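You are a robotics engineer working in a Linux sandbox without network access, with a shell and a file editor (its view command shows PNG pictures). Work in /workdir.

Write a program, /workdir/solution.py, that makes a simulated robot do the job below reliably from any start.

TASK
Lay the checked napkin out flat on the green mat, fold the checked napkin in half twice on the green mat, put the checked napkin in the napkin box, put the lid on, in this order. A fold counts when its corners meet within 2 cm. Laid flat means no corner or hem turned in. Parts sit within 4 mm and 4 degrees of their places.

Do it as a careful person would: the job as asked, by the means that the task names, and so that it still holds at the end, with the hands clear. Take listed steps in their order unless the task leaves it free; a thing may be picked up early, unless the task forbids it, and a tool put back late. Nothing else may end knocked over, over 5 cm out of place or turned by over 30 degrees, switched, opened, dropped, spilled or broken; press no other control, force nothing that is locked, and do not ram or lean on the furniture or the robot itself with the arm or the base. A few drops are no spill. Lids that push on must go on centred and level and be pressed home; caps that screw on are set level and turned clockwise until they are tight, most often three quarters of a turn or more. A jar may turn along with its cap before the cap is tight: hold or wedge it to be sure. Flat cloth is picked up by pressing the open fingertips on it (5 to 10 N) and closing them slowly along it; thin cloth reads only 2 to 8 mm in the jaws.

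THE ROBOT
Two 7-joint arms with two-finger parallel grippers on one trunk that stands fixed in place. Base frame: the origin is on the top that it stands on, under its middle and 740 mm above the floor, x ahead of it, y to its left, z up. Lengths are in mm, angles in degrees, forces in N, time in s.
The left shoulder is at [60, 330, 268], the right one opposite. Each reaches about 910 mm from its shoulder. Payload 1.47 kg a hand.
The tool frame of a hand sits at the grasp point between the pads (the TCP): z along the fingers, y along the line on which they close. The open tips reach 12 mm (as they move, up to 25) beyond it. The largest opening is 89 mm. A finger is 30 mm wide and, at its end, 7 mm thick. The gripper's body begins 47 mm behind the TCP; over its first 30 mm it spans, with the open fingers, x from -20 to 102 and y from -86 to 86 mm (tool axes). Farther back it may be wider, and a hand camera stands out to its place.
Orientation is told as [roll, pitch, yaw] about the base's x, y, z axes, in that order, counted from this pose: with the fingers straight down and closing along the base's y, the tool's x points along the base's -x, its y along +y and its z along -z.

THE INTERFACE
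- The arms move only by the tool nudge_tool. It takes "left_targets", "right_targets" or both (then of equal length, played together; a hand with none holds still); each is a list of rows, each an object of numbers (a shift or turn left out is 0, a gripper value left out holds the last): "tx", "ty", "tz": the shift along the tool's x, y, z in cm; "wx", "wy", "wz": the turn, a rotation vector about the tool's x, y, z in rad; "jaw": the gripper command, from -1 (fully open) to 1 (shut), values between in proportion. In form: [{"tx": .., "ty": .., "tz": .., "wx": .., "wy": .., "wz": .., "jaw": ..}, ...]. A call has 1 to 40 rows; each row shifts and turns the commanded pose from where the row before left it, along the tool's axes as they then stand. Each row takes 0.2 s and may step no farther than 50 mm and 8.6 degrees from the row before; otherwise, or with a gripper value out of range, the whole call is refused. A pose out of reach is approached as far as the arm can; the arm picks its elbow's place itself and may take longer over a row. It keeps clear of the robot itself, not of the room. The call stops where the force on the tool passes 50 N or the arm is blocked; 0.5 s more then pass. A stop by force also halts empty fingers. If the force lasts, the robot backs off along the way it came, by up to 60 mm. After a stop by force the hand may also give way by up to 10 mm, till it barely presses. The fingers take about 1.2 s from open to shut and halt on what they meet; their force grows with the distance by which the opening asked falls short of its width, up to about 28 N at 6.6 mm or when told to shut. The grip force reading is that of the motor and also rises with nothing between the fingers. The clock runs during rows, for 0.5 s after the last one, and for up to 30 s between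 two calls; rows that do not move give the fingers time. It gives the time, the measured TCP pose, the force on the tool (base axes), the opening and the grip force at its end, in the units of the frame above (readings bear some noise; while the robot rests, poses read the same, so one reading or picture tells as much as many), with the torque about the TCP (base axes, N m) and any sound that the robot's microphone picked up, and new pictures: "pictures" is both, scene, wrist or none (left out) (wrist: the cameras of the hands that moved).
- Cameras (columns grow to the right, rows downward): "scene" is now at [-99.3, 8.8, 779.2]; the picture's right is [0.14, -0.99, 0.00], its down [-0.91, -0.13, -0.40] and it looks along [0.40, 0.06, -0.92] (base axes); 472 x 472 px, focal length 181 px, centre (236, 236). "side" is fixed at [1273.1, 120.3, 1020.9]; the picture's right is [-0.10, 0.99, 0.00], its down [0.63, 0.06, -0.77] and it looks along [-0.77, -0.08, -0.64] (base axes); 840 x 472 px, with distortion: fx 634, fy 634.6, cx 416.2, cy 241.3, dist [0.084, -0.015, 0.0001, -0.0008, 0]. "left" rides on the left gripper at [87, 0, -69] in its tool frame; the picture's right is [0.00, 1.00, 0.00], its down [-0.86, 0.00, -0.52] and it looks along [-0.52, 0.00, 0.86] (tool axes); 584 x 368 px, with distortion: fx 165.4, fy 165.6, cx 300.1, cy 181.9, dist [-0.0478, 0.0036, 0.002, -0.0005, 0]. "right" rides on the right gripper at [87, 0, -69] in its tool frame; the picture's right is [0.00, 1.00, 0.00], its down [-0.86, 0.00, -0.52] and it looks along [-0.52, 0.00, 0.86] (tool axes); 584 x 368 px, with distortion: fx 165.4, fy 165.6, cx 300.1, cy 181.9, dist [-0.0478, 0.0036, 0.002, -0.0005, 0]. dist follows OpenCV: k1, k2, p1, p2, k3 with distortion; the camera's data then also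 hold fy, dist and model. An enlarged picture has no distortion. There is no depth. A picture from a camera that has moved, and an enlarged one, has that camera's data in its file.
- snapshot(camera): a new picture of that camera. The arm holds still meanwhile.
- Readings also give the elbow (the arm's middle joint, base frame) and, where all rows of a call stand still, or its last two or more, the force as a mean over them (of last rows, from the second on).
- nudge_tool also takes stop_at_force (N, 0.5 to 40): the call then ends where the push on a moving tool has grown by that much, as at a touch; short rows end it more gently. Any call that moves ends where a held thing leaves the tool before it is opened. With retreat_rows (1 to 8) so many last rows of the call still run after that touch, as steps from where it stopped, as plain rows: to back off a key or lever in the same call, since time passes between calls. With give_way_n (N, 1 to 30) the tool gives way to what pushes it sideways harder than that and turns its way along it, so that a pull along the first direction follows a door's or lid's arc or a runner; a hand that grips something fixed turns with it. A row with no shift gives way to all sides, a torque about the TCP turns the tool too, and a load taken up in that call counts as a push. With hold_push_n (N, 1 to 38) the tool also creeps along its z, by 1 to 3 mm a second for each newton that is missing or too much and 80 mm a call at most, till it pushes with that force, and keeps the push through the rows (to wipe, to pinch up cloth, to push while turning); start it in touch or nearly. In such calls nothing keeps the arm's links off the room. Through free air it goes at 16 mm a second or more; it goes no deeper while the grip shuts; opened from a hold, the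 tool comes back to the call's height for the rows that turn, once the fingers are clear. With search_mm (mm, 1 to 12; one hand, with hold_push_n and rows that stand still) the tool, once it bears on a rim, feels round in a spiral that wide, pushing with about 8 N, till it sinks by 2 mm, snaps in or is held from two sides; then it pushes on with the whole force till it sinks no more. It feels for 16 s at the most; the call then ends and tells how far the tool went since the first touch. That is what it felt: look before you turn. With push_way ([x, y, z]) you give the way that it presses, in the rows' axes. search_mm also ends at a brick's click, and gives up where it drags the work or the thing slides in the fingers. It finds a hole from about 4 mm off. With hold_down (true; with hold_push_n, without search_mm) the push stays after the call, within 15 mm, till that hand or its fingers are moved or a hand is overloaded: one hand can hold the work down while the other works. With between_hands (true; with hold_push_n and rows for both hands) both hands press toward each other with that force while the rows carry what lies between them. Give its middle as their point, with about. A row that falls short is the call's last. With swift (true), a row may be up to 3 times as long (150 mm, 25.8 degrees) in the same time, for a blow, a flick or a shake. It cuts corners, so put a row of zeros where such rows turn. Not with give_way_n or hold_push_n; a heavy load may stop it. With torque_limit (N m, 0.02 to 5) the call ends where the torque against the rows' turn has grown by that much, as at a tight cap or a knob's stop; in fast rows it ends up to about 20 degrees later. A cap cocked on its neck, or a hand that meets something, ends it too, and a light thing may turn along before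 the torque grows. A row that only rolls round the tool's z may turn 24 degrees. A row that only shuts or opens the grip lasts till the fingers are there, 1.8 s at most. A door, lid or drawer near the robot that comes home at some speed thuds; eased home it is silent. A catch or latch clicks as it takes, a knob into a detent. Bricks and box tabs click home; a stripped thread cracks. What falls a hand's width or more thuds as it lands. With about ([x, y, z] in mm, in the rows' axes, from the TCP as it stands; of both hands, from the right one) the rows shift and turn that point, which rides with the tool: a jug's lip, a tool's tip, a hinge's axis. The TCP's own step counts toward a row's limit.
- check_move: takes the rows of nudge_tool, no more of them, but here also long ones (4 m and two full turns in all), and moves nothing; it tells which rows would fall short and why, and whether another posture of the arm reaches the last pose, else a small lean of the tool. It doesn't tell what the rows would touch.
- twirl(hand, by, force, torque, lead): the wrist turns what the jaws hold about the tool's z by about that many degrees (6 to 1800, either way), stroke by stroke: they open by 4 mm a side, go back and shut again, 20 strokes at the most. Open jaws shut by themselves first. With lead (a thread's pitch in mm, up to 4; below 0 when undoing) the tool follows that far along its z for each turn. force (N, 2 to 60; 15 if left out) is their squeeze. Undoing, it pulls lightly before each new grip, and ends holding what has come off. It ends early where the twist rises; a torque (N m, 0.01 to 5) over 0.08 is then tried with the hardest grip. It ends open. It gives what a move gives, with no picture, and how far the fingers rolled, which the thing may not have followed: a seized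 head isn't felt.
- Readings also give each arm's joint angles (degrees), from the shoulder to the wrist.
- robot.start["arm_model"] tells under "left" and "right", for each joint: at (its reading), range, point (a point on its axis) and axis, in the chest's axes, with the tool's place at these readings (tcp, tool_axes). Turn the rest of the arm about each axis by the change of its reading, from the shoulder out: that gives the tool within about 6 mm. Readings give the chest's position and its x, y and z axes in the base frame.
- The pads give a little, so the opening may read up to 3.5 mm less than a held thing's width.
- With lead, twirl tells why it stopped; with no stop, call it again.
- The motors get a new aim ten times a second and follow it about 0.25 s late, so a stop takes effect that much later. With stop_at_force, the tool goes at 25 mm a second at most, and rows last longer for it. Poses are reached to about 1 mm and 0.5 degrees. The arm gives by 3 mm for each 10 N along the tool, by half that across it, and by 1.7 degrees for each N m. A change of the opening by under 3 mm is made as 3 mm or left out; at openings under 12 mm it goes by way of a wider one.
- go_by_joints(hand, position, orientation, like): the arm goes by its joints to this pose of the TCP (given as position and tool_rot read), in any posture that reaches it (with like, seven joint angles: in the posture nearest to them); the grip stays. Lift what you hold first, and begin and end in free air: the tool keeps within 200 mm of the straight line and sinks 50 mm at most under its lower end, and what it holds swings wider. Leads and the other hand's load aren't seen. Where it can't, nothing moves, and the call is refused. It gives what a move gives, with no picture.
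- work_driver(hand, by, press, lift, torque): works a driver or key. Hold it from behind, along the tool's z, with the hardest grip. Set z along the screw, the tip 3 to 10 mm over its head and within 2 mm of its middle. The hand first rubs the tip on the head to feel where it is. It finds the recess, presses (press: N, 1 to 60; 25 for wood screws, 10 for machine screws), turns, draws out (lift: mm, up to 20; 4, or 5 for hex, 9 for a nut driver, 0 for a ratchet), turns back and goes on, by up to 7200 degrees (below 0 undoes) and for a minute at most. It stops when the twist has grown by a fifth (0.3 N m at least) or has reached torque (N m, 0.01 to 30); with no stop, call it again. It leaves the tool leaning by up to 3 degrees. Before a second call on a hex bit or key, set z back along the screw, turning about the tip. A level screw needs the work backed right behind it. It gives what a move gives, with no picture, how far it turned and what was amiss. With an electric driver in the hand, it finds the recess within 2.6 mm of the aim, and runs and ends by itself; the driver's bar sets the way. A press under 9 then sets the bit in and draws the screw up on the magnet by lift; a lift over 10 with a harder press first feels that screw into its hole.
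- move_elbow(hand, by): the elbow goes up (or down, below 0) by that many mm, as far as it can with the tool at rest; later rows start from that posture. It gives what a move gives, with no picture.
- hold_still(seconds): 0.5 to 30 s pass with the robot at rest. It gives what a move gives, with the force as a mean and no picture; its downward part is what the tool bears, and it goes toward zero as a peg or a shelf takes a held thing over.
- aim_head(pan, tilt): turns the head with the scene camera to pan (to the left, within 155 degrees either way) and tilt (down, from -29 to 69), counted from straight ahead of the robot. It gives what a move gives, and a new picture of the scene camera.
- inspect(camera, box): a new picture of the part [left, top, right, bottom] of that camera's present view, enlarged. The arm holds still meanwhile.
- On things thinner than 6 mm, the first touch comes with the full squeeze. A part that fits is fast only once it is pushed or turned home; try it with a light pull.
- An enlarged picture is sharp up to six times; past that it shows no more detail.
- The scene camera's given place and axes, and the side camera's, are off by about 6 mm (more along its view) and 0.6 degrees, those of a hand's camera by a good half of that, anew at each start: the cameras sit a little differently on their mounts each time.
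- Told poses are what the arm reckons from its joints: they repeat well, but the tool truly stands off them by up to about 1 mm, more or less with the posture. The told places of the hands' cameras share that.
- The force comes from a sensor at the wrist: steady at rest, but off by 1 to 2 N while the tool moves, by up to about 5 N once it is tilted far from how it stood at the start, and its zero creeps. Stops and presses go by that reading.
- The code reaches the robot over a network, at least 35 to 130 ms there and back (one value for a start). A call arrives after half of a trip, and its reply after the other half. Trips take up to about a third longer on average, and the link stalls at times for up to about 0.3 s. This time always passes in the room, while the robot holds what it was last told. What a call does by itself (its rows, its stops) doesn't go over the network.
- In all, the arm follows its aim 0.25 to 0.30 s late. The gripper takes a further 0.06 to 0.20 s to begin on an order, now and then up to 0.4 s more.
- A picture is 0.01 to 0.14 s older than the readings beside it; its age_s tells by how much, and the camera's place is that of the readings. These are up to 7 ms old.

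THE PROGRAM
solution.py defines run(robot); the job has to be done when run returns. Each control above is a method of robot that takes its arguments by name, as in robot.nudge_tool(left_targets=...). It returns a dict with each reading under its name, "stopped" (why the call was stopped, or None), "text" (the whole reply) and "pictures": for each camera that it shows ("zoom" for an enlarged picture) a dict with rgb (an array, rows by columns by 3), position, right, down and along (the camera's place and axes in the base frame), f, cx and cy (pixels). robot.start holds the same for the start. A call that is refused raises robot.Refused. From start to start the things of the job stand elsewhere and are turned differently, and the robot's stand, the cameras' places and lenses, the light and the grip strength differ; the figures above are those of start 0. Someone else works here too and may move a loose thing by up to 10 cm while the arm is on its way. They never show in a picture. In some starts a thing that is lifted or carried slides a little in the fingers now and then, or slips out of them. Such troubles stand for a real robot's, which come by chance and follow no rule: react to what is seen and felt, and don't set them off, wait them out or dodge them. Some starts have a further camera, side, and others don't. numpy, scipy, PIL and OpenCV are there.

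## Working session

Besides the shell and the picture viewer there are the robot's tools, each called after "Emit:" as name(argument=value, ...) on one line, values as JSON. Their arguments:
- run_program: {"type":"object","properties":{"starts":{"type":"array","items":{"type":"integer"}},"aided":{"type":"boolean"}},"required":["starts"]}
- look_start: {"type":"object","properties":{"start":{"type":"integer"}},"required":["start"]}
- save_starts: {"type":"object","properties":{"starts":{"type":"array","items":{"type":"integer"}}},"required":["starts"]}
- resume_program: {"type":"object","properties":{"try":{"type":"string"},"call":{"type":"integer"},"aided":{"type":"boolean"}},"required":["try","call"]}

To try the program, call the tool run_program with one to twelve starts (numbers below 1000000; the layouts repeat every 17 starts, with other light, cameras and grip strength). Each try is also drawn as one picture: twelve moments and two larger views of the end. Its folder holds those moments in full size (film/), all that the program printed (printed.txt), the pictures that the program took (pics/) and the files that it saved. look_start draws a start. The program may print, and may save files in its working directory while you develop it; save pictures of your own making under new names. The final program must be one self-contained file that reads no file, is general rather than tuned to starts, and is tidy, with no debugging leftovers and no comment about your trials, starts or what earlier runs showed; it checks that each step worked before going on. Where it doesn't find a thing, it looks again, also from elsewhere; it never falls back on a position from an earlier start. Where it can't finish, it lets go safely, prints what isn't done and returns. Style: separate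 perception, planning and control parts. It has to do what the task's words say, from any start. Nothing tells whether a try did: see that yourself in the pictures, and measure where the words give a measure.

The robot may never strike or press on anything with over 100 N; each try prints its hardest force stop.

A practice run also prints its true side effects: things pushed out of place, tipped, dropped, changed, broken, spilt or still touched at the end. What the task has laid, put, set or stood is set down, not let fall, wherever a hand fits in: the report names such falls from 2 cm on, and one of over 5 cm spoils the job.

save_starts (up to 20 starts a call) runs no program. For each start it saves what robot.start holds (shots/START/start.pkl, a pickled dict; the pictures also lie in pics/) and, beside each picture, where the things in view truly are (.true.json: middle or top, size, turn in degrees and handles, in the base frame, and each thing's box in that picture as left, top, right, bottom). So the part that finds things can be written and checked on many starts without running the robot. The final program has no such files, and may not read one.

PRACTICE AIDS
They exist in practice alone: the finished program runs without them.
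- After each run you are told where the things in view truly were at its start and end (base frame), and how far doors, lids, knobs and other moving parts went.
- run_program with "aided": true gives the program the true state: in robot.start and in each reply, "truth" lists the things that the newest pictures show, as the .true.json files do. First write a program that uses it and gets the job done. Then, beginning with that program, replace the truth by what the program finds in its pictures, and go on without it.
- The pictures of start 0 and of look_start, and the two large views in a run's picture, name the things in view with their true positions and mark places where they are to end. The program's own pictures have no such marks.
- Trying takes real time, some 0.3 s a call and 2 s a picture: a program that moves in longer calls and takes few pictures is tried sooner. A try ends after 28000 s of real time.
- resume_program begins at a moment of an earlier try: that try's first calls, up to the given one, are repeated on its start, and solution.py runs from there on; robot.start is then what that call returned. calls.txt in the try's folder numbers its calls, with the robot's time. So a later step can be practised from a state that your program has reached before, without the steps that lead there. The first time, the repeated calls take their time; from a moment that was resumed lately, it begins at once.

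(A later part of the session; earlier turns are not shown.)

```bash
cd /workdir && head -c 29000 src/c_plan.py
```

```text
# ======================================================================================
# Planning
# ======================================================================================
# A pose is [x, y, z, yaw, lean about x, lean about y] of a TCP. Its yaw is not wrapped, so
# that it also tells how far the wrist is wound. A stance is a dict of poses by hand.

TIP = 24.5             # how far nearly shut fingertips reach beyond the TCP
FREE_HEIGHT = 110.     # a TCP this high clears everything on the table
INSET = 17.            # from a side hem to the middle of a finger
DEEP, SHALLOW = 39., 15.    # from the held hem to the middle of a pinch
BITE = 32.             # from the crease of the folded napkin to the inner fingers that take it
SCOOP_LEAN = 3.2
IRONED = 58.           # from a hem to the fingers that pin the cloth while the others stroke it
STROKE = 72.           # the opening at the end of that stroke
TOW = 55.              # how far the folded napkin is towed to make a ridge stand up across it
NARROW_GAP = 121.      # the least distance between the hands when their cameras point outward
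PACKED_RUN = 142.      # from the wall behind the packed napkin to the fingers on its crease
NEARLY_FLAT = 0.75     # the share of the napkin's area from which its four edges are taken to be in sight
REST = {'left': np.array([300., 480., 260., -180., 0., 0.]),
        'right': np.array([300., -480., 260., -180., 0., 0.])}


def pose_at(xy, z, yaw, lean=(0., 0.)):
    return np.array([xy[0], xy[1], z, yaw, lean[0], lean[1]], float)


def finger_reach(opening):
    """How far the fingertips reach beyond the TCP; they swing on links."""
    return np.sqrt(53.4 ** 2 - (opening / 2 - 9) ** 2) - 27.9


def shifted(pose, xy=(0., 0.), z=0.):
    return pose + np.array([xy[0], xy[1], z, 0, 0, 0])


def raised(pose, z=FREE_HEIGHT):
    return shifted(pose, z=max(z - pose[2], 0))


def lifted(stance, z):
    return {hand: shifted(pose, z=z) for hand, pose in stance.items()}


def wrist_way(lean):
    """The way from the fingertips to the wrist."""
    cos, sin = way(length(lean))
    return np.array([*-sin * left_of(unit(lean)), cos])


def tool_axes(pose):
    turn = Rotation.from_rotvec([*pose[4:], 0], degrees=True) * Rotation.from_euler('z', pose[3], degrees=True)
    return turn.as_matrix() @ np.diag([-1., 1., -1.])


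def easy_yaw(hand, xy):
    """The yaw at which the wrist is in the middle of its range."""
    return heading(np.asarray(xy[:2]) - SHOULDER[hand]) - 180


def yaws_closing_along(hand, xy, direction):
    yaw = easy_yaw(hand, xy)
    yaw += wrap(heading(direction) - 90 - yaw, 180)
    return [yaw, yaw - 180, yaw + 180]


def wrist_of(pose):
    return pose[:3] + 282 * wrist_way(pose[4:])


def arm_slack(hand, pose):
    """How far a pose is from the arm's limits of reach and wrist turn; below zero beyond them."""
    wrist = wrist_of(pose)
    reach = 720 - length(wrist - [*SHOULDER[hand], 268])
    from_base = length(pose[:2] - SHOULDER[hand]) - np.interp(pose[2], (100, 280), (200, 170))
    twist = 152 - abs(pose[3] - easy_yaw(hand, wrist))
    return min(reach, from_base, twist, pose[0] - np.interp(pose[2], (100, 250), (140, 85)))


def forearm_points(hand, pose):
    shoulder, wrist = np.array([*SHOULDER[hand], 268]), wrist_of(pose)
    span, along = min(length(wrist - shoulder), 728), unit(wrist - shoulder)
    ahead = (298 ** 2 + span ** 2 - 431 ** 2) / (2 * span)
    elbow = shoulder + ahead * along + np.sqrt(max(298 ** 2 - ahead ** 2, 0)) * unit(UP - along[2] * along)
    return np.vstack([np.linspace(elbow, wrist, 10), np.linspace(wrist, pose[:3], 6)[1:-1]])


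def hand_footprint(pose):
    return pose[:2] + turned(np.array([[45., 90.], [-125., 90.], [-125., -90.], [45., -90.]]), pose[3])


def pair_slack(stance):
    """How much room the two arms and hands leave each other."""
    left, right = (forearm_points(hand, stance[hand]) for hand in HANDS)
    arms = np.linalg.norm(left[:, None] - right, axis=-1).min() - 105
    if length(stance['left'][:2] - stance['right'][:2]) > 400:
        return arms
    return min(arms, gap_between(*(hand_footprint(stance[hand]) for hand in HANDS)) - 10)


def slack(stances):
    """The least room along a list of stances."""
    least = np.inf
    for stance in stances:
        least = min([least] + [arm_slack(hand, pose) for hand, pose in stance.items()])
        if len(stance) == 2 and least >= 0:
            least = min(least, pair_slack(stance))
        if least < 0:
            break
    return least


def parted(stance):
    """A stance with the hands drawn away from each other."""
    apart = 70 * unit((stance['left'] - stance['right'])[:2])
    return {hand: hover_pose(hand, pose[:2] + sign * apart, pose[2], pose[3])
            for (hand, pose), sign in zip(stance.items(), (1, -1))}


def swing(start, end):
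    """Stances that take each hand from one pose to another on an arc round its arm's base."""
    def polar(hand, pose):
        offset = pose[:2] - SHOULDER[hand]
        return np.array([length(offset), heading(offset), *pose[2:]])

    def between(share):
        mixed = {hand: (1 - share) * polar(hand, start[hand]) + share * polar(hand, end[hand]) for hand in HANDS}
        return {hand: np.array([*SHOULDER[hand] + p[0] * way(p[1]), *p[2:]]) for hand, p in mixed.items()}

    rates = [100 * (between(a)[hand] - between(b)[hand]) for hand in HANDS for a, b in ((0, 0.01), (0.99, 1))]
    count = int(max(max(length(rate[:3]) / 48, length(rate[3:]) / 8.3) for rate in rates)) + 1
    return [between((k + 1) / count) for k in range(count)]


def plan_travel(now, goal):
    """Stances that take both hands through free air to a goal without meeting."""
    def path(stops):
        return [start] + [stance for a, b in zip([start] + stops, stops + [end]) for stance in swing(a, b)]

    def room(stances):
        return min(map(pair_slack, stances))

    start, end = ({hand: raised(stance[hand]) for hand in HANDS} for stance in (now, goal))
    detours = ([[]] + [[{**start, hand: end[hand]}] for hand in HANDS]
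               + [[{**end, hand: REST[hand]}] for hand in HANDS] + [[REST]])
    routes = [before + detour + after for detour in detours
              for before in ([], [parted(start)]) for after in ([], [parted(end)])]
    enough = min(5, pair_slack(start) - 1, pair_slack(end) - 1)
    best = next((p for p in map(path, routes) if room(p) >= enough), None) or max(map(path, routes), key=room)
    return best[:-1] + [end, goal][:1 + any(goal[hand][2] < FREE_HEIGHT for hand in HANDS)]


def work_centre(mat):
    """The place on the mat where both hands work best."""
    return np.clip([390., 0.], mat.centre - [45, 105], mat.centre + [45, 105])


def survey_pose(centre, z=370):
    return pose_at(centre - [70, 0], z, -180, (0, -12))


def hover_pose(hand, xy, z, yaw=None):
    """A pose over a place, drawn toward or away from the arm's base as far as its reach needs."""
    offset = np.maximum(xy, [150, -np.inf]) - SHOULDER[hand]
    radius = np.clip(length(offset), 215, np.sqrt(712 ** 2 - (z + 14) ** 2))
    return pose_at(SHOULDER[hand] + radius * unit(offset), z, easy_yaw(hand, xy) if yaw is None else yaw)


# ----- box and lid --------------------------------------------------------------------

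def base_footprints():
    return [shoulder + 75 * np.array([way(a) for a in range(0, 360, 30)]) for shoulder in SHOULDER.values()]


def plan_route(block, goal, obstacles, mat):
    """Places that lead a block to its goal past the obstacles, the goal last; None if there is no way."""
    obstacles = obstacles + base_footprints()
    allowed = [min(8, gap_between(block.corners(), o) - 2, gap_between(goal.corners(), o) - 2) for o in obstacles]
    middle = (block.centre + goal.centre) / 2
    detours = [[]] + [[replace(block, centre=middle + [dx, dy], yaw=yaw)]
                      for dx, dy in sorted(itertools.product(range(-180, 181, 60), repeat=2), key=length)
                      for yaw in (goal.yaw, block.yaw) if mat.low[0] < middle[0] + dx < mat.high[0] - 60]
    for detour in detours:
        stops = [block, *detour, goal]
        places = [replace(block, centre=a.centre + share * (b.centre - a.centre), yaw=a.yaw + share * (b.yaw - a.yaw))
                  for a, b in zip(stops, stops[1:]) for share in np.linspace(0, 1, 9)[1:]]
        if all(gap_between(place.corners(), o) >= least for place in places for o, least in zip(obstacles, allowed)):
            return places
    return None


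def riding_pose(pose, block, place):
    """Where a hand that holds a block goes when the block goes to another place."""
    turn = place.yaw - block.yaw
    return pose_at(place.centre + turned(pose[:2] - block.centre, turn), pose[2], pose[3] + turn)


def carried(block, grip, pose):
    """Where a block is once the hand that took it at `grip` has gone to `pose`."""
    turn = pose[3] - grip[3]
    return replace(block, centre=pose[:2] + turned(block.centre - grip[:2], turn), yaw=block.yaw + turn)


def grips_on(name, block, hand):
    """The poses in which a hand can take the box by a wall or the lid by its bow."""
    for k in range(4):
        outward = way(block.yaw + 90 * k)
        xy = block.centre + (name == 'box') * outward * (BOX.side / 2 - 1.5)
        for yaw in yaws_closing_along(hand, xy, outward):
            yield pose_at(xy, 40 if name == 'box' else LID.top + 25, yaw)


def plan_carry(name, block, route, hand, cloth=None):
    """The poses of a hand that carries a block along a route, the grip first; None if it cannot."""
    def worth(poses):
        room = min(slack([{hand: pose} for pose in poses + [raised(poses[0]), raised(poses[-1])]]), 60)
        if cloth is not None and room > 0 and name == 'box':
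            room *= np.clip(np.linalg.norm(cloth.outline - poses[0][:2], axis=1).min() / 60, 0.01, 1)
        return room

    best = max(([grip] + [riding_pose(grip, block, place) for place in route]
                for grip in grips_on(name, block, hand)), key=worth)
    return best if worth(best) > 0 else None


def parking_places(name, block, mat, obstacles):
    """Free places beside the work for the box or the lid, the best first."""
    side = 1 if name == 'box' else -1
    far = max(side * work_centre(mat)[1] + 385, side * block.centre[1])
    places = [replace(block, centre=np.array([x, side * y]), yaw=block.yaw - wrap(block.yaw, 90))
              for x in np.arange(mat.high[0] - 90, mat.low[0] + 100, -20) for y in np.arange(far, far - 130, -20)]
    places = [place for place in places if all(gap_between(place.corners(), thing) > 10 for thing in obstacles)
              and min(gap_between(place.corners(), base) for base in base_footprints()) > 70]
    return sorted(places, key=lambda place: length(place.centre - block.centre) - 5 * side * place.centre[1])


def intruders(seen, known, mat):
    """Those of the blocks in sight that have come nearer to the work than they were."""
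    def distance(block):
        return abs(block.centre[1] - work_centre(mat)[1])

    return {name: block for name, block in seen.items() if distance(block) < min(distance(known[name]), 385) - 35}


def plan_capping(lid, box, hand):
    """The grip on the lid and the place on the box that a hand can bring it to; None if it cannot."""
    def room(option):
        grip, seat = option
        end = riding_pose(grip, lid, seat)
        stances = [{hand: pose} for pose in (grip, raised(grip), end, raised(end, 150))]
        return min(slack(stances), 60) - 0.1 * abs(seat.yaw - lid.yaw)

    yaw = lid.yaw + wrap(box.yaw - lid.yaw, 90)
    seats = [replace(lid, centre=box.centre, yaw=yaw + turn) for turn in (0, 90, -90)]
    best = max(itertools.product(grips_on('lid', lid, hand), seats), key=room)
    return best if room(best) > 5 else None


def plan_lid_route(lid, seat, box, obstacles, mat):
    """Places that lead the lid to its seat, each with its height: low until it comes to the box."""
    places = [lid] + (plan_route(lid, seat, obstacles, mat) or [seat])
    near = [gap_between(place.corners(), box.corners()) < 15 for place in places]
    return [(place, BOX.top + 7 if any(near[:k + 2]) else 8) for k, place in enumerate(places)]


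def relay_places(lid, box, mat):
    """Places on the mat, clear of the box, where both hands reach the lid; the best first."""
    places = [replace(lid, centre=np.array([x, y], float), yaw=lid.yaw - wrap(lid.yaw, 90))
              for x in range(230, 480, 30) for y in range(-260, 0, 20)]
    places = [place for place in places if gap_between(place.corners(), box.corners()) > 30]
    return sorted(places, key=lambda place: length(place.centre - [max(330, mat.low[0] + 110), -60]))


# ----- holds on the napkin ------------------------------------------------------------

@dataclass
class Hold:
    """Places on the napkin, one for each hand that is to take it, and the way from them into the cloth.

    Its kind is 'hem' for the very edge, 'loose' for two places farther in, 'tip' for one hand on a
    tip of the outline and 'heap' for one hand on the top of a heap.
    """
    kind: str
    places: list
    inward: np.ndarray
    depth: float = DEEP                 # how far they lie from the edge
    width: float = NAPKIN               # the most cloth that there can be along that edge
    closing: list = None                # the lines on which the fingers shut, if not the inward one


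def edge_hold(a, b, toward, depth):
    along = unit(b - a)
    inward = normal_toward(along, toward - a)
    places = [a + INSET * along + depth * inward, b - INSET * along + depth * inward]
    return Hold('hem', places, inward, depth, length(b - a))


def edge_holds(cloth, depth):
    """The holds on the four edges of a napkin that lies square, in the order of `outer_square`."""
    corners = cloth_corners(cloth)
    return [edge_hold(a, b, corners.mean(0), depth) for a, b in zip(corners, np.roll(corners, -1, 0))]


def onto_cloth(cloth, place, line):
    """The nearest place where a pinch along a line has both fingers on the cloth."""
    for _, dx, dy in sorted((np.hypot(dx, dy), dx, dy) for dx in range(-48, 49, 4) for dy in range(-48, 49, 4)):
        if cloth.covers([place + [dx, dy] + step * line for step in (-16, 0, 16)]).all():
            return place + [dx, dy]
    return place


def loose_hold(cloth, places, inward, depth=DEEP, width=NAPKIN):
    """A hold near the places whose pinches run with the checks, since the cloth hardly buckles aslant."""
    closing = [cloth.along_checks(place, inward) for place in places]
    places = [onto_cloth(cloth, place, line) for place, line in zip(places, closing)]
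    if len(places) == 1:
        return Hold('tip', places, inward, depth, width, closing)
    return Hold('loose', places, normal_toward(places[1] - places[0], inward), depth, width, closing)


def reuse(hold, last):
    """From 1 for a hold on the edge that was let go last to -1 for one on the edge that trailed."""
    return 0 if last is None or len(last.hold.places) == 1 else float(-last.course @ hold.inward)


def square_holds(cloth, last):
    """Holds on the hems of a nearly flat napkin. A turned-in edge is left to hang, since a pinch would fix it."""
    short = shortfalls(cloth, outer_square(cloth))
    wear = 6 if last is not None and last.hold.kind == 'hem' else 25
    flaws = [(short[k] + short[k - 3] + 2 * max(NAPKIN - 4 - hold.width, 0) + wear * reuse(hold, last), hold)
             for k, hold in enumerate(edge_holds(cloth, SHALLOW))]
    return [replace(hold, width=NAPKIN) for _, hold in sorted(flaws, key=lambda item: item[0])]


def hem_end(cloth, corner, sign):
    """Where the hem that leaves a corner, ahead or back along the outline, is lost from sight."""
    points = cloth.along_outline(corner.index, 0, sign * (NAPKIN + 40))
    end, lag = 25, 14
    while end < len(points) - 1:
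        run = unit(points[end] - points[0])
        if (unit(points[end] - points[end - lag]) @ run < np.cos(np.radians(38))
                or length(points[end] - points[0]) > NAPKIN + 8):
            break
        end += 1
    run = unit(points[end - lag] - points[0])
    for k in range(50, end - 35, 20):
        if cloth.follows_checks(points[k] + 22 * sign * left_of(run), points[k + 10] - points[k - 10]) < 0.1:
            return points[k]
    return points[np.argmax((points[:end] - points[0]) @ run)]


def hem_holds(cloth, last):
    """Holds along a hem that runs out from a clear corner, the most promising first."""
    found = []
    for corner, sign in itertools.product([c for c in cloth.corners if c.clear], (1, -1)):
        end = hem_end(cloth, corner, sign)
        other = min(cloth.corners, key=lambda c: length(c.place - end))
        end, quality = (other.place, other.quality) if length(other.place - end) < 20 else (end, 0)
        reach = length(end - corner.place)
        whole = other.clear and quality > 0 and reach > NAPKIN - 22
        if reach > 0.62 * NAPKIN and cloth.share > 0.33:
            hold = replace(edge_hold(corner.place, end, cloth.centre, SHALLOW), width=NAPKIN)
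            if not whole or cloth.share < 0.62:
                hold = loose_hold(cloth, [p + (DEEP - SHALLOW) * hold.inward for p in hold.places], hold.inward)
            found.append((2 * reach / NAPKIN + corner.quality + quality + whole - reuse(hold, last), hold))
    return [hold for _, hold in sorted(found, key=lambda item: -item[0])]


def pair_holds(cloth):
    """Holds on two clear corners that are near enough to each other to share a hem."""
    pairs = itertools.combinations([corner for corner in cloth.corners if corner.clear], 2)
    return [loose_hold(cloth, [corner.place + 30 * corner.inward for corner in (a, b)],
                       normal_toward(b.place - a.place, a.inward + b.inward), depth=21)
            for a, b in sorted(pairs, key=lambda pair: -pair[0].quality - pair[1].quality)
            if 120 < length(a.place - b.place) < NAPKIN + 10]


def far_ends(cloth):
    points = cloth.outline[::2]
    apart = np.linalg.norm(points[:, None] - points, axis=-1)
    return points[list(np.unravel_index(apart.argmax(), apart.shape))]


def diagonal_holds(cloth):
    """Holds on both ends of a napkin that is drawn out along its diagonal; they lay it as a triangle."""
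    a, b = far_ends(cloth)
    along = unit(b - a)
    return [loose_hold(cloth, [a + 40 * along, b - 40 * along], side * normal_toward(along, cloth.centre - a),
                       width=min(length(b - a) + 44, 414)) for side in (1, -1) if length(b - a) > 1.1 * NAPKIN]


def triangle_holds(cloth, depth):
    """Holds on one end of a triangle and on its apex, far enough in to catch the top layer alone."""
    ends = far_ends(cloth)
    heights = np.abs((cloth.outline - ends[0]) @ left_of(unit(ends[1] - ends[0])))
    if length(ends[1] - ends[0]) < 1.1 * NAPKIN or heights.max() < 135 or not 0.36 < cloth.share < 0.7:
        return []
    apex = cloth.outline[heights.argmax()]
    if cloth.share * NAPKIN ** 2 > 0.78 * heights.max() * length(ends[1] - ends[0]):
        return []
    inside = apex + depth * (unit(ends[0] - apex) + unit(ends[1] - apex))
    edges = [edge_hold(apex, end, cloth.centre, DEEP) for end in sorted(ends, key=lambda e: -length(e - apex))]
    return [loose_hold(cloth, [inside, edge.places[1]], edge.inward) for edge in edges]


def tip_holds(cloth, clear, last):
    """Holds for one hand on the clear corners, or on the other tips of the outline; those that trailed first."""
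    def promise(corner):
        trailed = last is not None and (corner.place - cloth.centre) @ last.course < 0
        return corner.quality + length(corner.place - cloth.centre) / 150 + 0.5 * trailed

    tips = sorted((corner for corner in cloth.corners if corner.clear == clear), key=promise, reverse=True)
    ways = [tip.inward if clear else unit(tip.inward + unit(cloth.centre - tip.place)) for tip in tips]
    return [loose_hold(cloth, [tip.place + (29 if clear else 36) * inward], inward) for tip, inward in zip(tips, ways)]


def is_free(places, blocks):
    """Whether fingers that come down on the places keep clear of the box's walls and of the lid."""
    def outside(block):
        return np.abs(turned(places - block.centre, -block.yaw)).max(-1) - block.side / 2

    return (np.abs(outside(blocks['box'])) > 38) & (outside(blocks['lid']) > 38)


def heap_hold(cloth, blocks):
    depth = cv2.distanceTransform(cloth.mask.astype(np.uint8), cv2.DIST_L2, 5) * is_free(cloth.top.xy, blocks)
    place = cloth.top.xy[np.unravel_index(depth.argmax(), depth.shape)]
    return Hold('heap', [place], cloth.along_checks(place, way(90)))


def unfolding_holds(cloth, blocks, history):
    """The holds worth trying on a napkin that is not yet flat, the best first, given the lays so far."""
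    last = history[-1] if history else None
    kinds = [lay.hold.kind for lay in history]
    tries = len(list(itertools.takewhile('loose'.__eq__, reversed(kinds))))
    holds = square_holds(cloth, last) if cloth.share > NEARLY_FLAT else []
    if kinds[-1:] in (['tip'], ['heap']):
        holds += pair_holds(cloth) + diagonal_holds(cloth) + hem_holds(cloth, last)
    elif tries < 5:
        holds += triangle_holds(cloth, 38 + 12 * min(tries, 3)) + hem_holds(cloth, last)
    heap, tips = [heap_hold(cloth, blocks)], tip_holds(cloth, False, last)
    holds += tip_holds(cloth, True, last) + (tips + heap if history else heap + tips)
    return [hold for hold in holds if is_free(np.array(hold.places), blocks).all()]


def halving_hold(cloth, a, b, inward):
    """The hold on both ends of a line along which the napkin is to be folded."""
    along, inset = unit(b - a), min(INSET, (length(b - a) - NARROW_GAP) / 2)
    places = [cloth.between_stripes(place, left_of(along)) for place in (a + inset * along, b - inset * along)]
    return Hold('middle', places, normal_toward(places[1] - places[0], inward), 0, length(b - a))


def halving_holds(cloth):
    """The holds on the two lines that halve the napkin, each for either half to come out on top."""
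    corners = cloth_corners(cloth)
    middles = (corners + np.roll(corners, -1, 0)) / 2
    return [halving_hold(cloth, middles[k - 1], middles[k - 3], corners.mean(0) - middles[k]) for k in range(4)]


# ----- moves with the napkin ----------------------------------------------------------

@dataclass
class Grasp:
    """Which hand takes which place of a hold, and at what yaw."""
    hold: Hold
    yaws: dict

    @property
    def middle(self):
        return np.mean(self.hold.places, 0)

    @property
    def gap(self):
        return length(self.hold.places[0] - self.hold.places[-1])

    @property
    def start(self):
        return self.stance(self.middle, 0)

    def stance(self, middle, height, turn=0., gap=None):
        """The stance with the fingertips at a height and the hold's middle over a place."""
        offsets = turned(np.array(self.hold.places) - self.middle, turn) * (gap / self.gap if gap else 1)
        return {hand: pose_at(middle + offset, height + TIP, yaw + turn)
                for (hand, yaw), offset in zip(self.yaws.items(), offsets)}

    def moved(self, shift):
        return Grasp(replace(self.hold, places=[place + shift for place in self.hold.places]), self.yaws)

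    def pinning(self, opening, lean=0.):
        """The stance in which the inner fingers stand on the places; leaning, the outer ones are a little lower."""
        height = finger_reach(opening) - TIP - opening / 2 * np.radians(lean)
        stance = self.stance(self.middle - self.hold.inward * opening / 2, height)
        return {hand: pose_at(pose, pose[2], pose[3], left_of(-lean * self.hold.inward)) for hand, pose in stance.items()}

    def lift(self, middle, height, turn):
        """Stances that lift the napkin and bring it, turned, over another place."""
        return [self.stance(self.middle + share * (middle - self.middle), 70 + share ** .6 * (height - 70), share * turn)
                for share in np.linspace(0, 1, 7)]


def grasps_for(hold):
    """Every way to put hands on a hold."""
    closing = hold.closing or [hold.inward] * len(hold.places)
    for hands in itertools.permutations(HANDS, len(hold.places)):
        for yaws in itertools.product(*map(yaws_closing_along, hands, hold.places, closing)):
            grasp = Grasp(hold, dict(zip(hands, yaws)))
            if slack([grasp.start, lifted(grasp.start, FREE_HEIGHT)]) >= 0:
                yield grasp


@dataclass
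class Lay:
    """How the hands lay the napkin down: turned by `turn`, along `course`, counted from `origin`.

    Each stop of the profile has a run and a height. The profiles sink slowly while the hem meets the
    mat, so that it is brushed backward and cannot be folded under.
    """
    grasp: Grasp
    turn: float
    course: np.ndarray
    origin: np.ndarray
    profile: list

    @property
    def hold(self):
        return self.grasp.hold

    def stances(self, gap=None):
        return [self.grasp.stance(self.origin + run * self.course, height, self.turn, gap)
                for run, height in self.profile]

    def lift(self):
        run, height = self.profile[0]
        return self.grasp.lift(self.origin + run * self.course, height, self.turn)


def feasible(options, stances_of):
    """Of lays with their costs, those that the arms have room for: the cheapest for each grasp and course."""
    given = set()
    for _, lay in sorted(options, key=lambda option: option[0]):
        key = (id(lay.grasp), *lay.course)
        if key not in given and slack(stances_of(lay)) > 3 and slack(lay.lift()) >= 0:
            given.add(key)
            yield lay


def plan_hang(hold, mat):
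    """Lifts a hold high with one hand and trails the cloth out across the mat."""
    profile = [(-450, 425), (-435, 385), (-350, 330), (-200, 190), (-50, 45), (0, 12)]
    options = []
    for grasp, side, dx in itertools.product(grasps_for(hold), (1, -1), (0, 40, -40)):
        course = way(90 * side)
        origin = np.clip(work_centre(mat) + [dx, 0] + 200 * course, mat.low + 50, mat.high - 50)
        turn = wrap(heading(-course) - heading(hold.inward))
        options.append((abs(dx) + 0.1 * abs(turn) + 30 * (side < 0), Lay(grasp, turn, course, origin, profile)))
    return feasible(options, Lay.stances)


def plan_spread(hold, mat):
    """Lifts a hold with both hands and lays the napkin out by trailing it; the origin is where they let go."""
    diagonal = hold.width > NAPKIN
    drop = (260 if diagonal else NAPKIN) - hold.depth
    ending = [(-50, 30), (-18, 5), (-10, 3)] if hold.kind == 'hem' else [(-35, 42), (8, hold.depth - 4), (-10, 7)]
    middles = [np.clip(work_centre(mat) + shift, mat.centre - [55, 115], mat.centre + [55, 115])
               for shift in ((0, 0), (-50, 0), (50, 30), (-50, -60), (0, 60), (50, 90))]
    options = []
    for grasp, course, spare in itertools.product(grasps_for(hold), (180, 0, 90, -90), (90, 65, 40, 10)):
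        turn = wrap(course + 180 - heading(hold.inward))
        travel = drop + spare + 10
        profile = [(-travel, drop + 17), (6 - travel, drop - 4), (spare + 40 - travel, drop - 38)] + ending
        for rank, middle in enumerate(middles):
            lay = Lay(grasp, turn, way(course), middle + (NAPKIN / 2 - hold.depth) * way(course), profile)
            cost = 0.2 * abs(turn) + (150 if diagonal else 25) * abs(way(course)[1]) + 3 * rank - 0.7 * spare
            options.append((cost, lay))
    return feasible(options, lambda lay: lay.stances(hold.width - 2 * INSET))


def plan_unfolding(holds, mat):
    for hold in holds:
        yield from itertools.islice((plan_spread if len(hold.places) == 2 else plan_hang)(hold, mat), 2)


def plan_ironing(cloth, last):
    """Grasps on two opposite hems that reach all four corners; the hem that was let go last comes first."""
    holds = edge_holds(cloth, IRONED)
    pairs = []
    for k in sorted(range(4), key=lambda k: -reuse(holds[k], last)):
        grasps = [max(grasps_for(hold), key=lambda grasp: slack([grasp.start, grasp.pinning(STROKE)]), default=None)
                  for hold in (holds[k], holds[k - 2])]
        pairs.append([grasp for grasp in grasps if grasp and slack([grasp.pinning(STROKE)]) > 3])
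    return max(pairs, key=len)


def facing(xy):
    """The heading across which two hands stand side by side over a place with their wrists wound alike."""
    return (easy_yaw('left', xy + [0, 60]) + easy_yaw('right', xy - [0, 60])) / 2 + 180


def plan_fold(holds, mat, blocks, place, courses, hang, ending):
    """Lifts the napkin by a halving line and trails both halves down; the origin is where the crease comes to lie.

    `hang` is how far the halves reach below the fingers.
    """
    options = []
    for rank, hold in enumerate(holds):
        outline = np.array([[1, 1], [1, -1], [-1, -1], [-1, 1]]) * [NAPKIN / 4, hold.width / 2]
        grasps, shifts = list(grasps_for(hold)), itertools.product((0, -25, 25, -50), (0, -35, 35, -7
```

```bash
cd /workdir && tail -c +29001 src/c_plan.py; cat dev/hook.py
```

```text
0))
        for shift, course, brush in itertools.product(shifts, courses, (125, 90, 55)):
            extent = turned(outline, course).max(0) + 30
            middle = np.clip(place, mat.low + extent, mat.high - extent) + shift
            course += facing(middle)
            trail = middle + turned(outline - (outline[:, :1] < 0) * [brush + 20, 0], course)
            if (mat.margin(middle + turned(outline, course)) > 15
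                    and min(gap_between(trail, block.corners()) for block in blocks.values()) > 15):
                turn = wrap(course + 180 - heading(hold.inward))
                profile = [(-165 - brush, hang + 31), (-160 - brush, hang + 7), (-160, hang - 29), *ending]
                cost = 10 * rank + 0.3 * length(shift) + 0.1 * abs(turn) - brush
                options += [(cost, Lay(grasp, turn, way(course), middle + NAPKIN / 4 * way(course), profile))
                            for grasp in grasps]
    return feasible(options, Lay.stances)


def first_folds(cloth, mat, blocks):
    """The lays that leave the folded napkin pointing away from the robot."""
    return plan_fold(halving_holds(cloth), mat, blocks, (390., -20.), (90, -90), 147, [(-70, 38), (-22, 8), (-14, 4)])


def second_folds(cloth, toward_crease, mat, blocks):
    """The lays across the first fold, which leave room for the box; their holds begin at its crease."""
    holds = sorted(halving_holds(cloth), key=lambda hold: hold.width)[:2]
    holds = [replace(hold, places=sorted(hold.places, key=lambda place: -place @ toward_crease)) for hold in holds]
    return plan_fold(holds, mat, blocks, (385., -100.), (180,), 134, [(-75, 30), (-34, 9)])


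def crease_hold(cloth, toward_crease):
    """The hold for two hands side by side on a crease."""
    hold = min(edge_holds(cloth, BITE), key=lambda edge: edge.inward @ toward_crease)
    middle, half = np.mean(hold.places, 0), unit(hold.places[1] - hold.places[0]) * (NARROW_GAP / 2 + 0.1)
    return replace(hold, places=[middle - half, middle + half])


def plan_packing(grasps, box):
    """Lifts the folded napkin by its crease and draws it over a wall into the box; the origin is that wall."""
    profile = [(-30, 190), (-25, 150), (40, 125), (80, 98), (100, 58), (120, 32), (PACKED_RUN, 18)]
    options = []
    for grasp, k in itertools.product(grasps, range(4)):
        course = way(box.yaw + 90 * k)
        turn = wrap(heading(-course) - heading(grasp.hold.inward))
        options.append((abs(turn), Lay(grasp, turn, course, box.centre - BOX_INSIDE / 2 * course, profile)))
    return feasible(options, Lay.stances)


def packing_places(cloth, hold, box, mat):
    """Places for the box beside the folded napkin at which both hands can fill it, the best first."""
    napkin, options = outer_square(cloth), []
    for shift in itertools.product(range(-90, 61, 25), range(200, 300, 15)):
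        centre = cloth.centre + shift
        place = replace(box, centre=centre, yaw=box.yaw + wrap(facing(centre) - box.yaw, 90))
        if gap_between(place.corners(), napkin) > 30 and place.corners()[:, 0].max() < mat.high[0] + 25:
            lay = next(plan_packing(grasps_for(hold), place), None)
            options += [(length(shift) - 5 * slack(lay.stances()), place)] if lay else []
    return [place for _, place in sorted(options, key=lambda option: option[0])]


# ---- development hook (not in the final program) ----
import time as _time, pickle as _pickle, glob as _glob, traceback as _tb, os as _os
np.set_printoptions(precision=1, suppress=True, linewidth=220)
class _Dev:
    def __init__(s): s.f=open('log.txt','a',buffering=1); s.n=0; s.k=0; s.t0=_time.time(); s.truth={}; s.clock=0; s.base=0
    def note(s,*a): print('  NOTE',*[round(float(x),1) if isinstance(x,(float,np.floating)) else x for x in a],file=s.f)
    def show(s,cloth,marks=None,text=''):
        t=cloth.top; im=np.ascontiguousarray(np.clip(t.rgb,0,255).astype(np.uint8)[::-1,::-1,::-1]); H,W=im.shape[:2]
        px=lambda p:(int(round(W-1-(p[1]-t.low[1])/t.step)),int(round(H-1-(p[0]-t.low[0])/t.step)))
        if marks is None: s.k+=1; s.cloth=cloth
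        for c in cloth.corners:
            if c.quality>0.15: cv2.putText(im,'%d'%(c.quality*100),px(c.place-c.inward*24+[-6,14]),0,0.6,(0,0,255) if c.quality>0.4 else (255,0,0),2)
        for p in (marks if marks is not None else []): cv2.drawMarker(im,px(p),(0,0,0),cv2.MARKER_CROSS,16,2)
        for p in s.truth.get('checked napkin',{}).get('own_corners',[]): cv2.circle(im,px(p),3,(255,255,0),1)
        cv2.putText(im,f'call {s.n+s.base} '+text,(4,H-8),0,0.6,(255,255,255),2)
        cv2.imwrite(f'top_{s.k:02d}.png',im)
        if text: s.note('plan',text)
    def plan(s,lay):
        s.show(s.cloth,lay.hold.places,f"{lay.hold.kind} w{lay.hold.width:.0f} {''.join(h[0] for h in lay.grasp.yaws)} t{lay.turn:.0f} c{heading(lay.course):.0f} {lay.profile[0][0]:.0f}")
    def save(s,view,tag): cv2.imwrite(f'peek_{s.n+s.base:04d}_{tag}.png',view.picture['rgb'][:,:,::-1])
    def stage(s,job,name,extra=None):
        if s.clock>MAXCLOCK and name=='unfold': raise GiveUp('dev time cap')
        st={k:v for k,v in job.__dict__.items() if k not in('arms','eyes')}; st['extra']=extra
        st['history']=[(l.hold.__dict__,l.grasp.yaws,l.turn,l.course,l.origin,l.profile) for l in job.history]
        st['blocks']={k:dict(v.__dict__) for k,v in job.blocks.items()}; st['homes']={k:dict(v.__dict__) for k,v in job.homes.items()}; st['mat']=dict(job.mat.__dict__)
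        _pickle.dump((s.clock,st,job.eyes.mounts,job.arms.aim),open(f'state_{s.n+s.base:04d}.pkl','wb')); s.note('STAGE',name,'call',s.n+s.base)
    def restore(s,job,folder):
        clock=job.arms.readings['clock']; best=None
        for f in sorted(_glob.glob(f'/workdir/runs/{folder}/state_*.pkl')):
            d=_pickle.load(open(f,'rb'))
            if d[0]<=clock+0.3: best=d; s.base=int(f[-8:-4])
        c,st,mounts,aim=best; job.__dict__.update(st); job.eyes.mounts=mounts
        job.blocks={k:Block(**v) for k,v in st['blocks'].items()}; job.homes={k:Block(**v) for k,v in st.get('homes',{}).items()}; job.mat=Mat(**st['mat'])
        job.history=[Lay(Grasp(Hold(**{k:v for k,v in a.items() if k in Hold.__dataclass_fields__}),y),*r) for a,y,*r in st.get('history',[])]
        s.note('restored',c,clock)
    def peek(s,arms,tag,on=True,box=(210,130,390,270)):
        if PEEK and on:
            for h in HANDS:
                d=arms.call('inspect',camera=h,box=list(box)); cv2.imwrite(f'peek_{s.n+s.base:04d}_{tag}_{h[0]}.png',d['pictures']['zoom']['rgb'][:,:,::-1])
    def shot(s,arms,h,tag,box=(200,130,400,270)):
        if PEEK: d=arms.call('inspect',camera=h,box=list(box)); cv2.imwrite(f'peek_{s.n+s.base:04d}_{tag}_{h[0]}.png',d['pictures']['zoom']['rgb'][:,:,::-1])
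    def corners(s,job,lay,tag):
        hands=list(lay.grasp.yaws)
        if PEEK and tag not in('before','end'):
            for h in (hands if tag=='pinched' else hands[-1:]):
                d=job.arms.call('inspect',camera=h,box=[110,50,490,310]); cv2.imwrite(f'peek_{s.n+s.base:04d}_{tag}_{h[0]}.png',d['pictures']['zoom']['rgb'][:,:,::-1])
        if 'checked napkin' not in s.truth: return
        C=np.array(s.truth['checked napkin']['own_corners'],float)
        o,c=(lay.grasp.middle,lay.hold.inward) if tag in('before','pinched','tent') else (lay.origin,-lay.course)
        if tag=='before':
            u=(C[:,:2]-o)@c; v=(C[:,:2]-o)@left_of(c); s.order=np.lexsort((v,u>u.mean())) if len(hands)==2 else np.arange(4)
        C=C[s.order]; s.note('REL',tag,np.round(np.c_[(C[:,:2]-o)@c,(C[:,:2]-o)@left_of(c),C[:,2]]).astype(int).tolist())
        if tag=='end':
            D=np.linalg.norm(C[:,None]-C,axis=-1); s.note('RESULT',np.round(np.sort(D[np.triu_indices(4,1)])).astype(int).tolist(),'top',s.truth['checked napkin']['top_z'])
    def wrap(s,robot):
        dev=s
        class Proxy:
            start=robot.start; Refused=robot.Refused
            def __getattr__(p,name):
                def f(**k):
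                    d=getattr(robot,name)(**k); dev.n+=1; dev.clock=d.get('clock',dev.clock)
                    opts={a:b for a,b in k.items() if 'targets' not in a}; rows=len(k.get('left_targets') or k.get('right_targets') or [])
                    hs=[h for h in HANDS if h+'_targets' in k and name!='check_move']
                    print(f"[{dev.n+dev.base} {_time.time()-dev.t0:.0f}s c{dev.clock}] {name[:5]} {rows or ''} {opts or ''}",*[f"{h[0]}:{np.array(d[h+'_position'])} {np.array(d[h+'_tool_rot'])} F{d[h+'_force']} M{d[h+'_moment']} o{d[h+'_opening']} g{d[h+'_gripper_force']:.0f} j{[round(x) for x in d[h+'_joint angles'][2::2]]}" for h in hs],file=dev.f)
                    for l in d['text'].split('\n'):
                        if not l.startswith(('left_','right_','clock','chest','head ')) and 'times; it has' not in l and 'joints allow' not in l and l!='taken' and 'stops so far' not in l: print('    !',l,file=dev.f)
                    for t in d.get('truth') or []:
                        if 'centre' in t and d.get('pictures') and 'shirt' not in t['name']:
                            old=dev.truth.get(t['name']); dev.truth[t['name']]=t
                            if 'own_corners' in t:
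                                if old is None or old['own_corners']!=t['own_corners']:
                                    C=np.array(t['own_corners']); D=np.linalg.norm(C[:,None]-C,axis=-1)
                                    print('  TRUE napkin',C.astype(int).tolist(),'open',t['lies_open'],'top',t['top_z'],'d',np.round(D[[0,1,2,3,0,1],[1,2,3,0,2,3]]).astype(int).tolist(),file=dev.f)
                            elif old is None or (old['centre'],old['yaw'])!=(t['centre'],t['yaw']): print('  TRUE',t['name'],t['centre'],t['yaw'],'tilt',t.get('tilt'),t.get('foot_top_z'),file=dev.f)
                    return d
                return f
        return Proxy()
DEV=_Dev(); PEEK=True; MAXCLOCK=430
_run=run
def run(robot):
    try: (experiment if 'experiment' in globals() else _run)(DEV.wrap(robot))
    except Exception: DEV.note('EXCEPTION',_tb.format_exc()); print(_tb.format_exc()[-600:])
```

```bash
cd /workdir && for s in 4 10 0 2 6 7 14 15; do echo "== $s"; grep -E "REL|RESULT|STAGE (flat|folded|packed)|is_folded" runs/071_start$s/log.txt | head -14 | cut -c1-170; done
```

```text
== 4
  NOTE STAGE flat call 176
  NOTE REL before [[-150, -155, 2], [-158, 158, 1], [155, -158, 1], [154, 153, 1]]
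  NOTE REL pinched [[-139, -158, 4], [-142, 156, 1], [141, -162, 1], [140, 154, 1]]
  NOTE REL hang [[264, -156, 49], [288, 150, 31], [290, -159, 36], [290, 154, 35]]
  NOTE REL landed [[131, -165, 1], [154, 147, 1], [152, -162, 1], [157, 152, 1]]
  NOTE REL end [[130, -166, 1], [154, 147, 1], [149, -163, 1], [156, 154, 1]]
  NOTE RESULT [7, 19, 309, 313, 316, 320] top 22.0
  NOTE STAGE folded once call 193
  NOTE INFO is_folded True
  NOTE REL before [[-150, 74, 1], [-158, 75, 1], [162, 61, 1], [159, 79, 1]]
  NOTE REL pinched [[-124, 67, 1], [-130, 65, 1], [120, 54, 1], [109, 79, 1]]
  NOTE REL hang [[274, 1, -2], [284, 29, 22], [296, 26, 23], [296, 67, 47]]
  NOTE REL landed [[201, -10, 2], [173, 38, 7], [177, 25, 2], [152, 72, 1]]
  NOTE REL end [[199, -12, 2], [172, 37, 7], [175, 23, 2], [151, 71, 1]]
== 10
  NOTE STAGE flat call 187
  NOTE REL before [[-150, -155, 1], [-159, 156, 7], [151, -160, 1], [152, 150, 11]]
  NOTE REL pinched [[-138, -149, 1], [-137, 164, 7], [141, -159, 1], [140, 155, 11]]
  NOTE REL hang [[281, -151, 38], [291, 159, 35], [282, -156, 35], [311, 152, 38]]
  NOTE REL landed [[140, -154, 13], [157, 158, 1], [157, -157, 19], [156, 154, 11]]
  NOTE REL end [[141, -152, 14], [157, 158, 1], [160, -156, 17], [156, 154, 11]]
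  NOTE RESULT [11, 20, 306, 310, 311, 315] top 18.0
  NOTE STAGE folded once call 204
  NOTE INFO is_folded True
  NOTE REL before [[-156, 73, 11], [-160, 73, 1], [151, 63, 14], [154, 82, 17]]
  NOTE REL pinched [[-112, 75, 11], [-118, 78, 1], [115, 51, 14], [120, 70, 17]]
  NOTE REL hang [[267, 69, 44], [286, 67, 27], [305, 61, 35], [302, 69, 36]]
  NOTE REL landed [[134, 58, 1], [165, 62, 5], [162, 58, 12], [161, 63, 12]]
  NOTE REL end [[134, 57, 1], [165, 62, 5], [162, 58, 12], [161, 62, 12]]
== 0
  NOTE STAGE flat call 177
  NOTE REL before [[-148, -153, 4], [-154, 158, 1], [154, -156, 8], [158, 151, 1]]
  NOTE REL pinched [[-139, -154, 4], [-142, 159, 1], [138, -156, 8], [143, 156, 1]]
  NOTE REL hang [[293, -152, 35], [292, 151, 33], [305, -155, 36], [303, 148, 33]]
  NOTE REL landed [[155, -152, 3], [155, 159, 1], [155, -156, 8], [159, 156, 5]]
  NOTE REL end [[154, -152, 3], [154, 160, 1], [154, -156, 8], [158, 156, 5]]
  NOTE RESULT [6, 7, 308, 312, 313, 317] top 13.0
  NOTE STAGE folded once call 194
  NOTE INFO is_folded True
  NOTE REL before [[-162, 74, 1], [-157, 78, 5], [151, 76, 3], [155, 76, 8]]
  NOTE REL pinched [[-117, 82, 1], [-112, 84, 5], [112, 80, 3], [114, 81, 8]]
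  NOTE REL hang [[283, 71, 32], [279, 77, 43], [295, 67, 32], [302, 69, 37]]
  NOTE REL landed [[160, 71, 1], [150, 78, 1], [160, 67, 3], [158, 70, 10]]
  NOTE REL end [[160, 70, 1], [149, 78, 1], [160, 68, 3], [157, 70, 11]]
== 2
  NOTE STAGE flat call 148
  NOTE REL before [[-152, -163, 1], [-153, 149, 7], [158, -153, 1], [154, 158, 1]]
  NOTE REL pinched [[-139, -162, 1], [-140, 150, 8], [141, -157, 1], [140, 158, 1]]
  NOTE REL hang [[296, -162, 34], [286, 151, 35], [302, -156, 35], [287, 157, 37]]
  NOTE REL landed [[155, -163, 1], [156, 151, 1], [158, -156, 1], [155, 159, 1]]
  NOTE REL end [[155, -163, 1], [156, 151, 1], [158, -156, 1], [156, 159, 1]]
  NOTE RESULT [8, 8, 306, 314, 314, 322] top 9.0
  NOTE STAGE folded once call 165
  NOTE INFO is_folded True
  NOTE REL before [[-156, 79, 1], [-148, 80, 1], [166, 71, 1], [159, 75, 1]]
  NOTE REL pinched [[-134, 50, 2], [-128, 52, 1], [105, 75, 1], [99, 76, 2]]
  NOTE REL hang [[281, 52, 34], [278, 42, 22], [293, 70, 43], [291, 72, 53]]
  NOTE REL landed [[153, 52, 4], [168, 39, 6], [151, 66, 1], [144, 68, 2]]
  NOTE REL end [[153, 51, 5], [169, 38, 6], [151, 66, 2], [144, 68, 2]]
== 6
  NOTE STAGE flat call 152
  NOTE REL before [[-156, -146, 4], [-153, 158, 4], [155, -162, 2], [159, 143, 1]]
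  NOTE REL pinched [[-140, -150, 4], [-141, 162, 5], [139, -164, 2], [144, 148, 1]]
  NOTE REL hang [[277, -156, 37], [281, 154, 34], [306, -166, 39], [284, 144, 34]]
  NOTE REL landed [[144, -160, 1], [156, 155, 1], [151, -166, 5], [160, 147, 3]]
  NOTE REL end [[141, -160, 1], [156, 155, 1], [149, -167, 5], [160, 146, 2]]
  NOTE RESULT [10, 11, 307, 313, 315, 321] top 15.0
  NOTE STAGE folded once call 169
  NOTE INFO is_folded True
  NOTE REL before [[-163, 69, 1], [-154, 73, 2], [153, 72, 1], [158, 80, 5]]
  NOTE REL pinched [[-133, 52, 1], [-122, 56, 4], [122, 54, 1], [123, 61, 6]]
  NOTE REL hang [[285, 16, 12], [302, 47, 50], [299, 8, 12], [317, 47, 36]]
  NOTE REL landed [[183, 22, 6], [139, 60, 8], [189, 8, 3], [166, 48, 7]]
  NOTE REL end [[182, 21, 6], [140, 61, 8], [187, 6, 3], [166, 46, 7]]
== 7
  NOTE STAGE flat call 168
  NOTE REL before [[-132, -155, 1], [-130, 158, 1], [151, -155, 1], [155, 152, 2]]
  NOTE REL pinched [[-132, -156, 1], [-118, 156, 1], [138, -154, 1], [142, 155, 3]]
  NOTE REL hang [[292, -159, 41], [299, 153, 40], [292, -155, 40], [304, 152, 33]]
  NOTE REL landed [[147, -158, 13], [141, 157, 14], [153, -155, 14], [153, 152, 26]]
  NOTE REL end [[148, -158, 13], [141, 156, 14], [154, -155, 14], [153, 152, 27]]
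  NOTE RESULT [6, 18, 308, 310, 312, 314] top 27.0
  NOTE STAGE folded once call 185
  NOTE INFO is_folded True
  NOTE REL before [[-154, 62, 14], [-150, 74, 27], [160, 71, 13], [157, 76, 14]]
  NOTE REL pinched [[-115, 77, 10], [-106, 81, 13], [123, 66, 12], [114, 69, 13]]
  NOTE REL hang [[277, 74, 41], [274, 82, 53], [306, 59, 27], [304, 62, 39]]
  NOTE REL landed [[155, 72, 1], [138, 78, 1], [173, 54, 12], [161, 56, 8]]
  NOTE REL end [[155, 72, 1], [138, 78, 1], [173, 53, 12], [161, 55, 8]]
== 14
  NOTE STAGE flat call 196
  NOTE REL before [[-134, -133, 1], [-155, 146, 1], [154, -158, 1], [154, 147, 1]]
  NOTE REL pinched [[-120, -134, 1], [-143, 150, 1], [139, -161, 1], [142, 149, 1]]
  NOTE REL hang [[296, -134, 49], [294, 151, 32], [294, -160, 36], [292, 148, 34]]
  NOTE REL landed [[133, -134, 1], [159, 153, 13], [155, -160, 1], [160, 148, 10]]
  NOTE REL end [[133, -134, 1], [159, 153, 13], [154, -160, 1], [160, 148, 9]]
  NOTE RESULT [6, 34, 284, 289, 308, 313] top 17.0
  NOTE STAGE folded once call 213
  NOTE INFO is_folded True
  NOTE REL before [[-154, 76, 13], [-149, 77, 9], [134, 55, 1], [160, 77, 1]]
  NOTE REL pinched [[-109, 73, 14], [-105, 74, 10], [87, 55, 1], [112, 77, 1]]
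  NOTE REL hang [[274, 56, 34], [280, 55, 41], [299, 52, 63], [298, 69, 45]]
  NOTE REL landed [[167, 53, 1], [156, 55, 5], [132, 44, 5], [156, 66, 1]]
  NOTE REL end [[166, 53, 1], [156, 55, 5], [132, 44, 5], [156, 64, 1]]
== 15
  NOTE STAGE flat call 141
  NOTE REL before [[-152, -146, 11], [-155, 158, 1], [131, -158, 1], [158, 150, 1]]
  NOTE REL pinched [[-140, -152, 11], [-142, 160, 1], [130, -162, 1], [142, 153, 1]]
  NOTE REL hang [[234, -152, 39], [249, 154, 33], [245, -159, 42], [250, 155, 35]]
  NOTE REL landed [[155, -154, 1], [156, 161, 1], [157, -159, 2], [158, 156, 1]]
  NOTE REL end [[156, -154, 1], [157, 161, 1], [157, -159, 1], [158, 156, 1]]
  NOTE RESULT [5, 5, 310, 315, 315, 320] top 16.0
  NOTE STAGE folded once call 158
  NOTE INFO is_folded True
  NOTE REL before [[-162, 75, 1], [-157, 77, 1], [153, 76, 1], [158, 77, 1]]
  NOTE REL pinched [[-125, 65, 1], [-120, 66, 1], [117, 67, 1], [119, 64, 1]]
  NOTE REL hang [[281, 56, 26], [281, 56, 32], [283, 57, 32], [299, 59, 37]]
  NOTE REL landed [[159, 61, 1], [149, 68, 1], [157, 65, 1], [154, 65, 3]]
  NOTE REL end [[160, 60, 1], [150, 67, 2], [159, 64, 1], [156, 63, 4]]
```

```bash
cd /workdir && sed -n '/^# ----- the napkin/,$p' src/b_see.py | head -c 20000; grep -n "^def \|^class \|^# ---" src/b_see.py
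```

```text
14:class View:
42:class TopView:
65:def greenness(rgb):
69:def blueness(rgb):
73:def warmth(rgb):
77:def is_blue(rgb):
81:def is_green(rgb):
85:def tidy(mask, operation, size):
90:def largest_contour(mask):
95:# ----- mat, box and lid ---------------------------------------------------------------
101:class Mat:
114:def find_mat(view):
125:def find_blocks(view):
150:def has_ribbon(top, centre, yaw):
162:def block_edges(view, block, reach):
190:def blue_step(view, pixel, normal, reach):
206:def edge_misfit(view, block, finds):
213:def fit_block(pictures, block, mount, calibrate=False, reaches=(30, 12, 5, 3)):
240:def find_clutter(view, mat, block):
260:# ----- napkin -------------------------------------------------------------------------
266:class Corner:
285:class Cloth:
345:def cloth_mask(top, mat):
365:def cloth_from(top, mask):
375:def find_cloth(view, mat, window=None):
380:def find_packed_cloth(view, box):
388:def even_outline(points):
397:def weave_of(top, mask):
406:def find_corners(cloth):
426:def outer_square(cloth):
443:def cloth_corners(cloth):
449:def side_lengths(corners):
453:def straying(cloth, corners):
459:def shortfalls(cloth, corners):
464:def unevenness(cloth):
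473:def is_spread(cloth):
480:def is_folded(cloth, times):
488:def lies_in_box(cloth, box):
```

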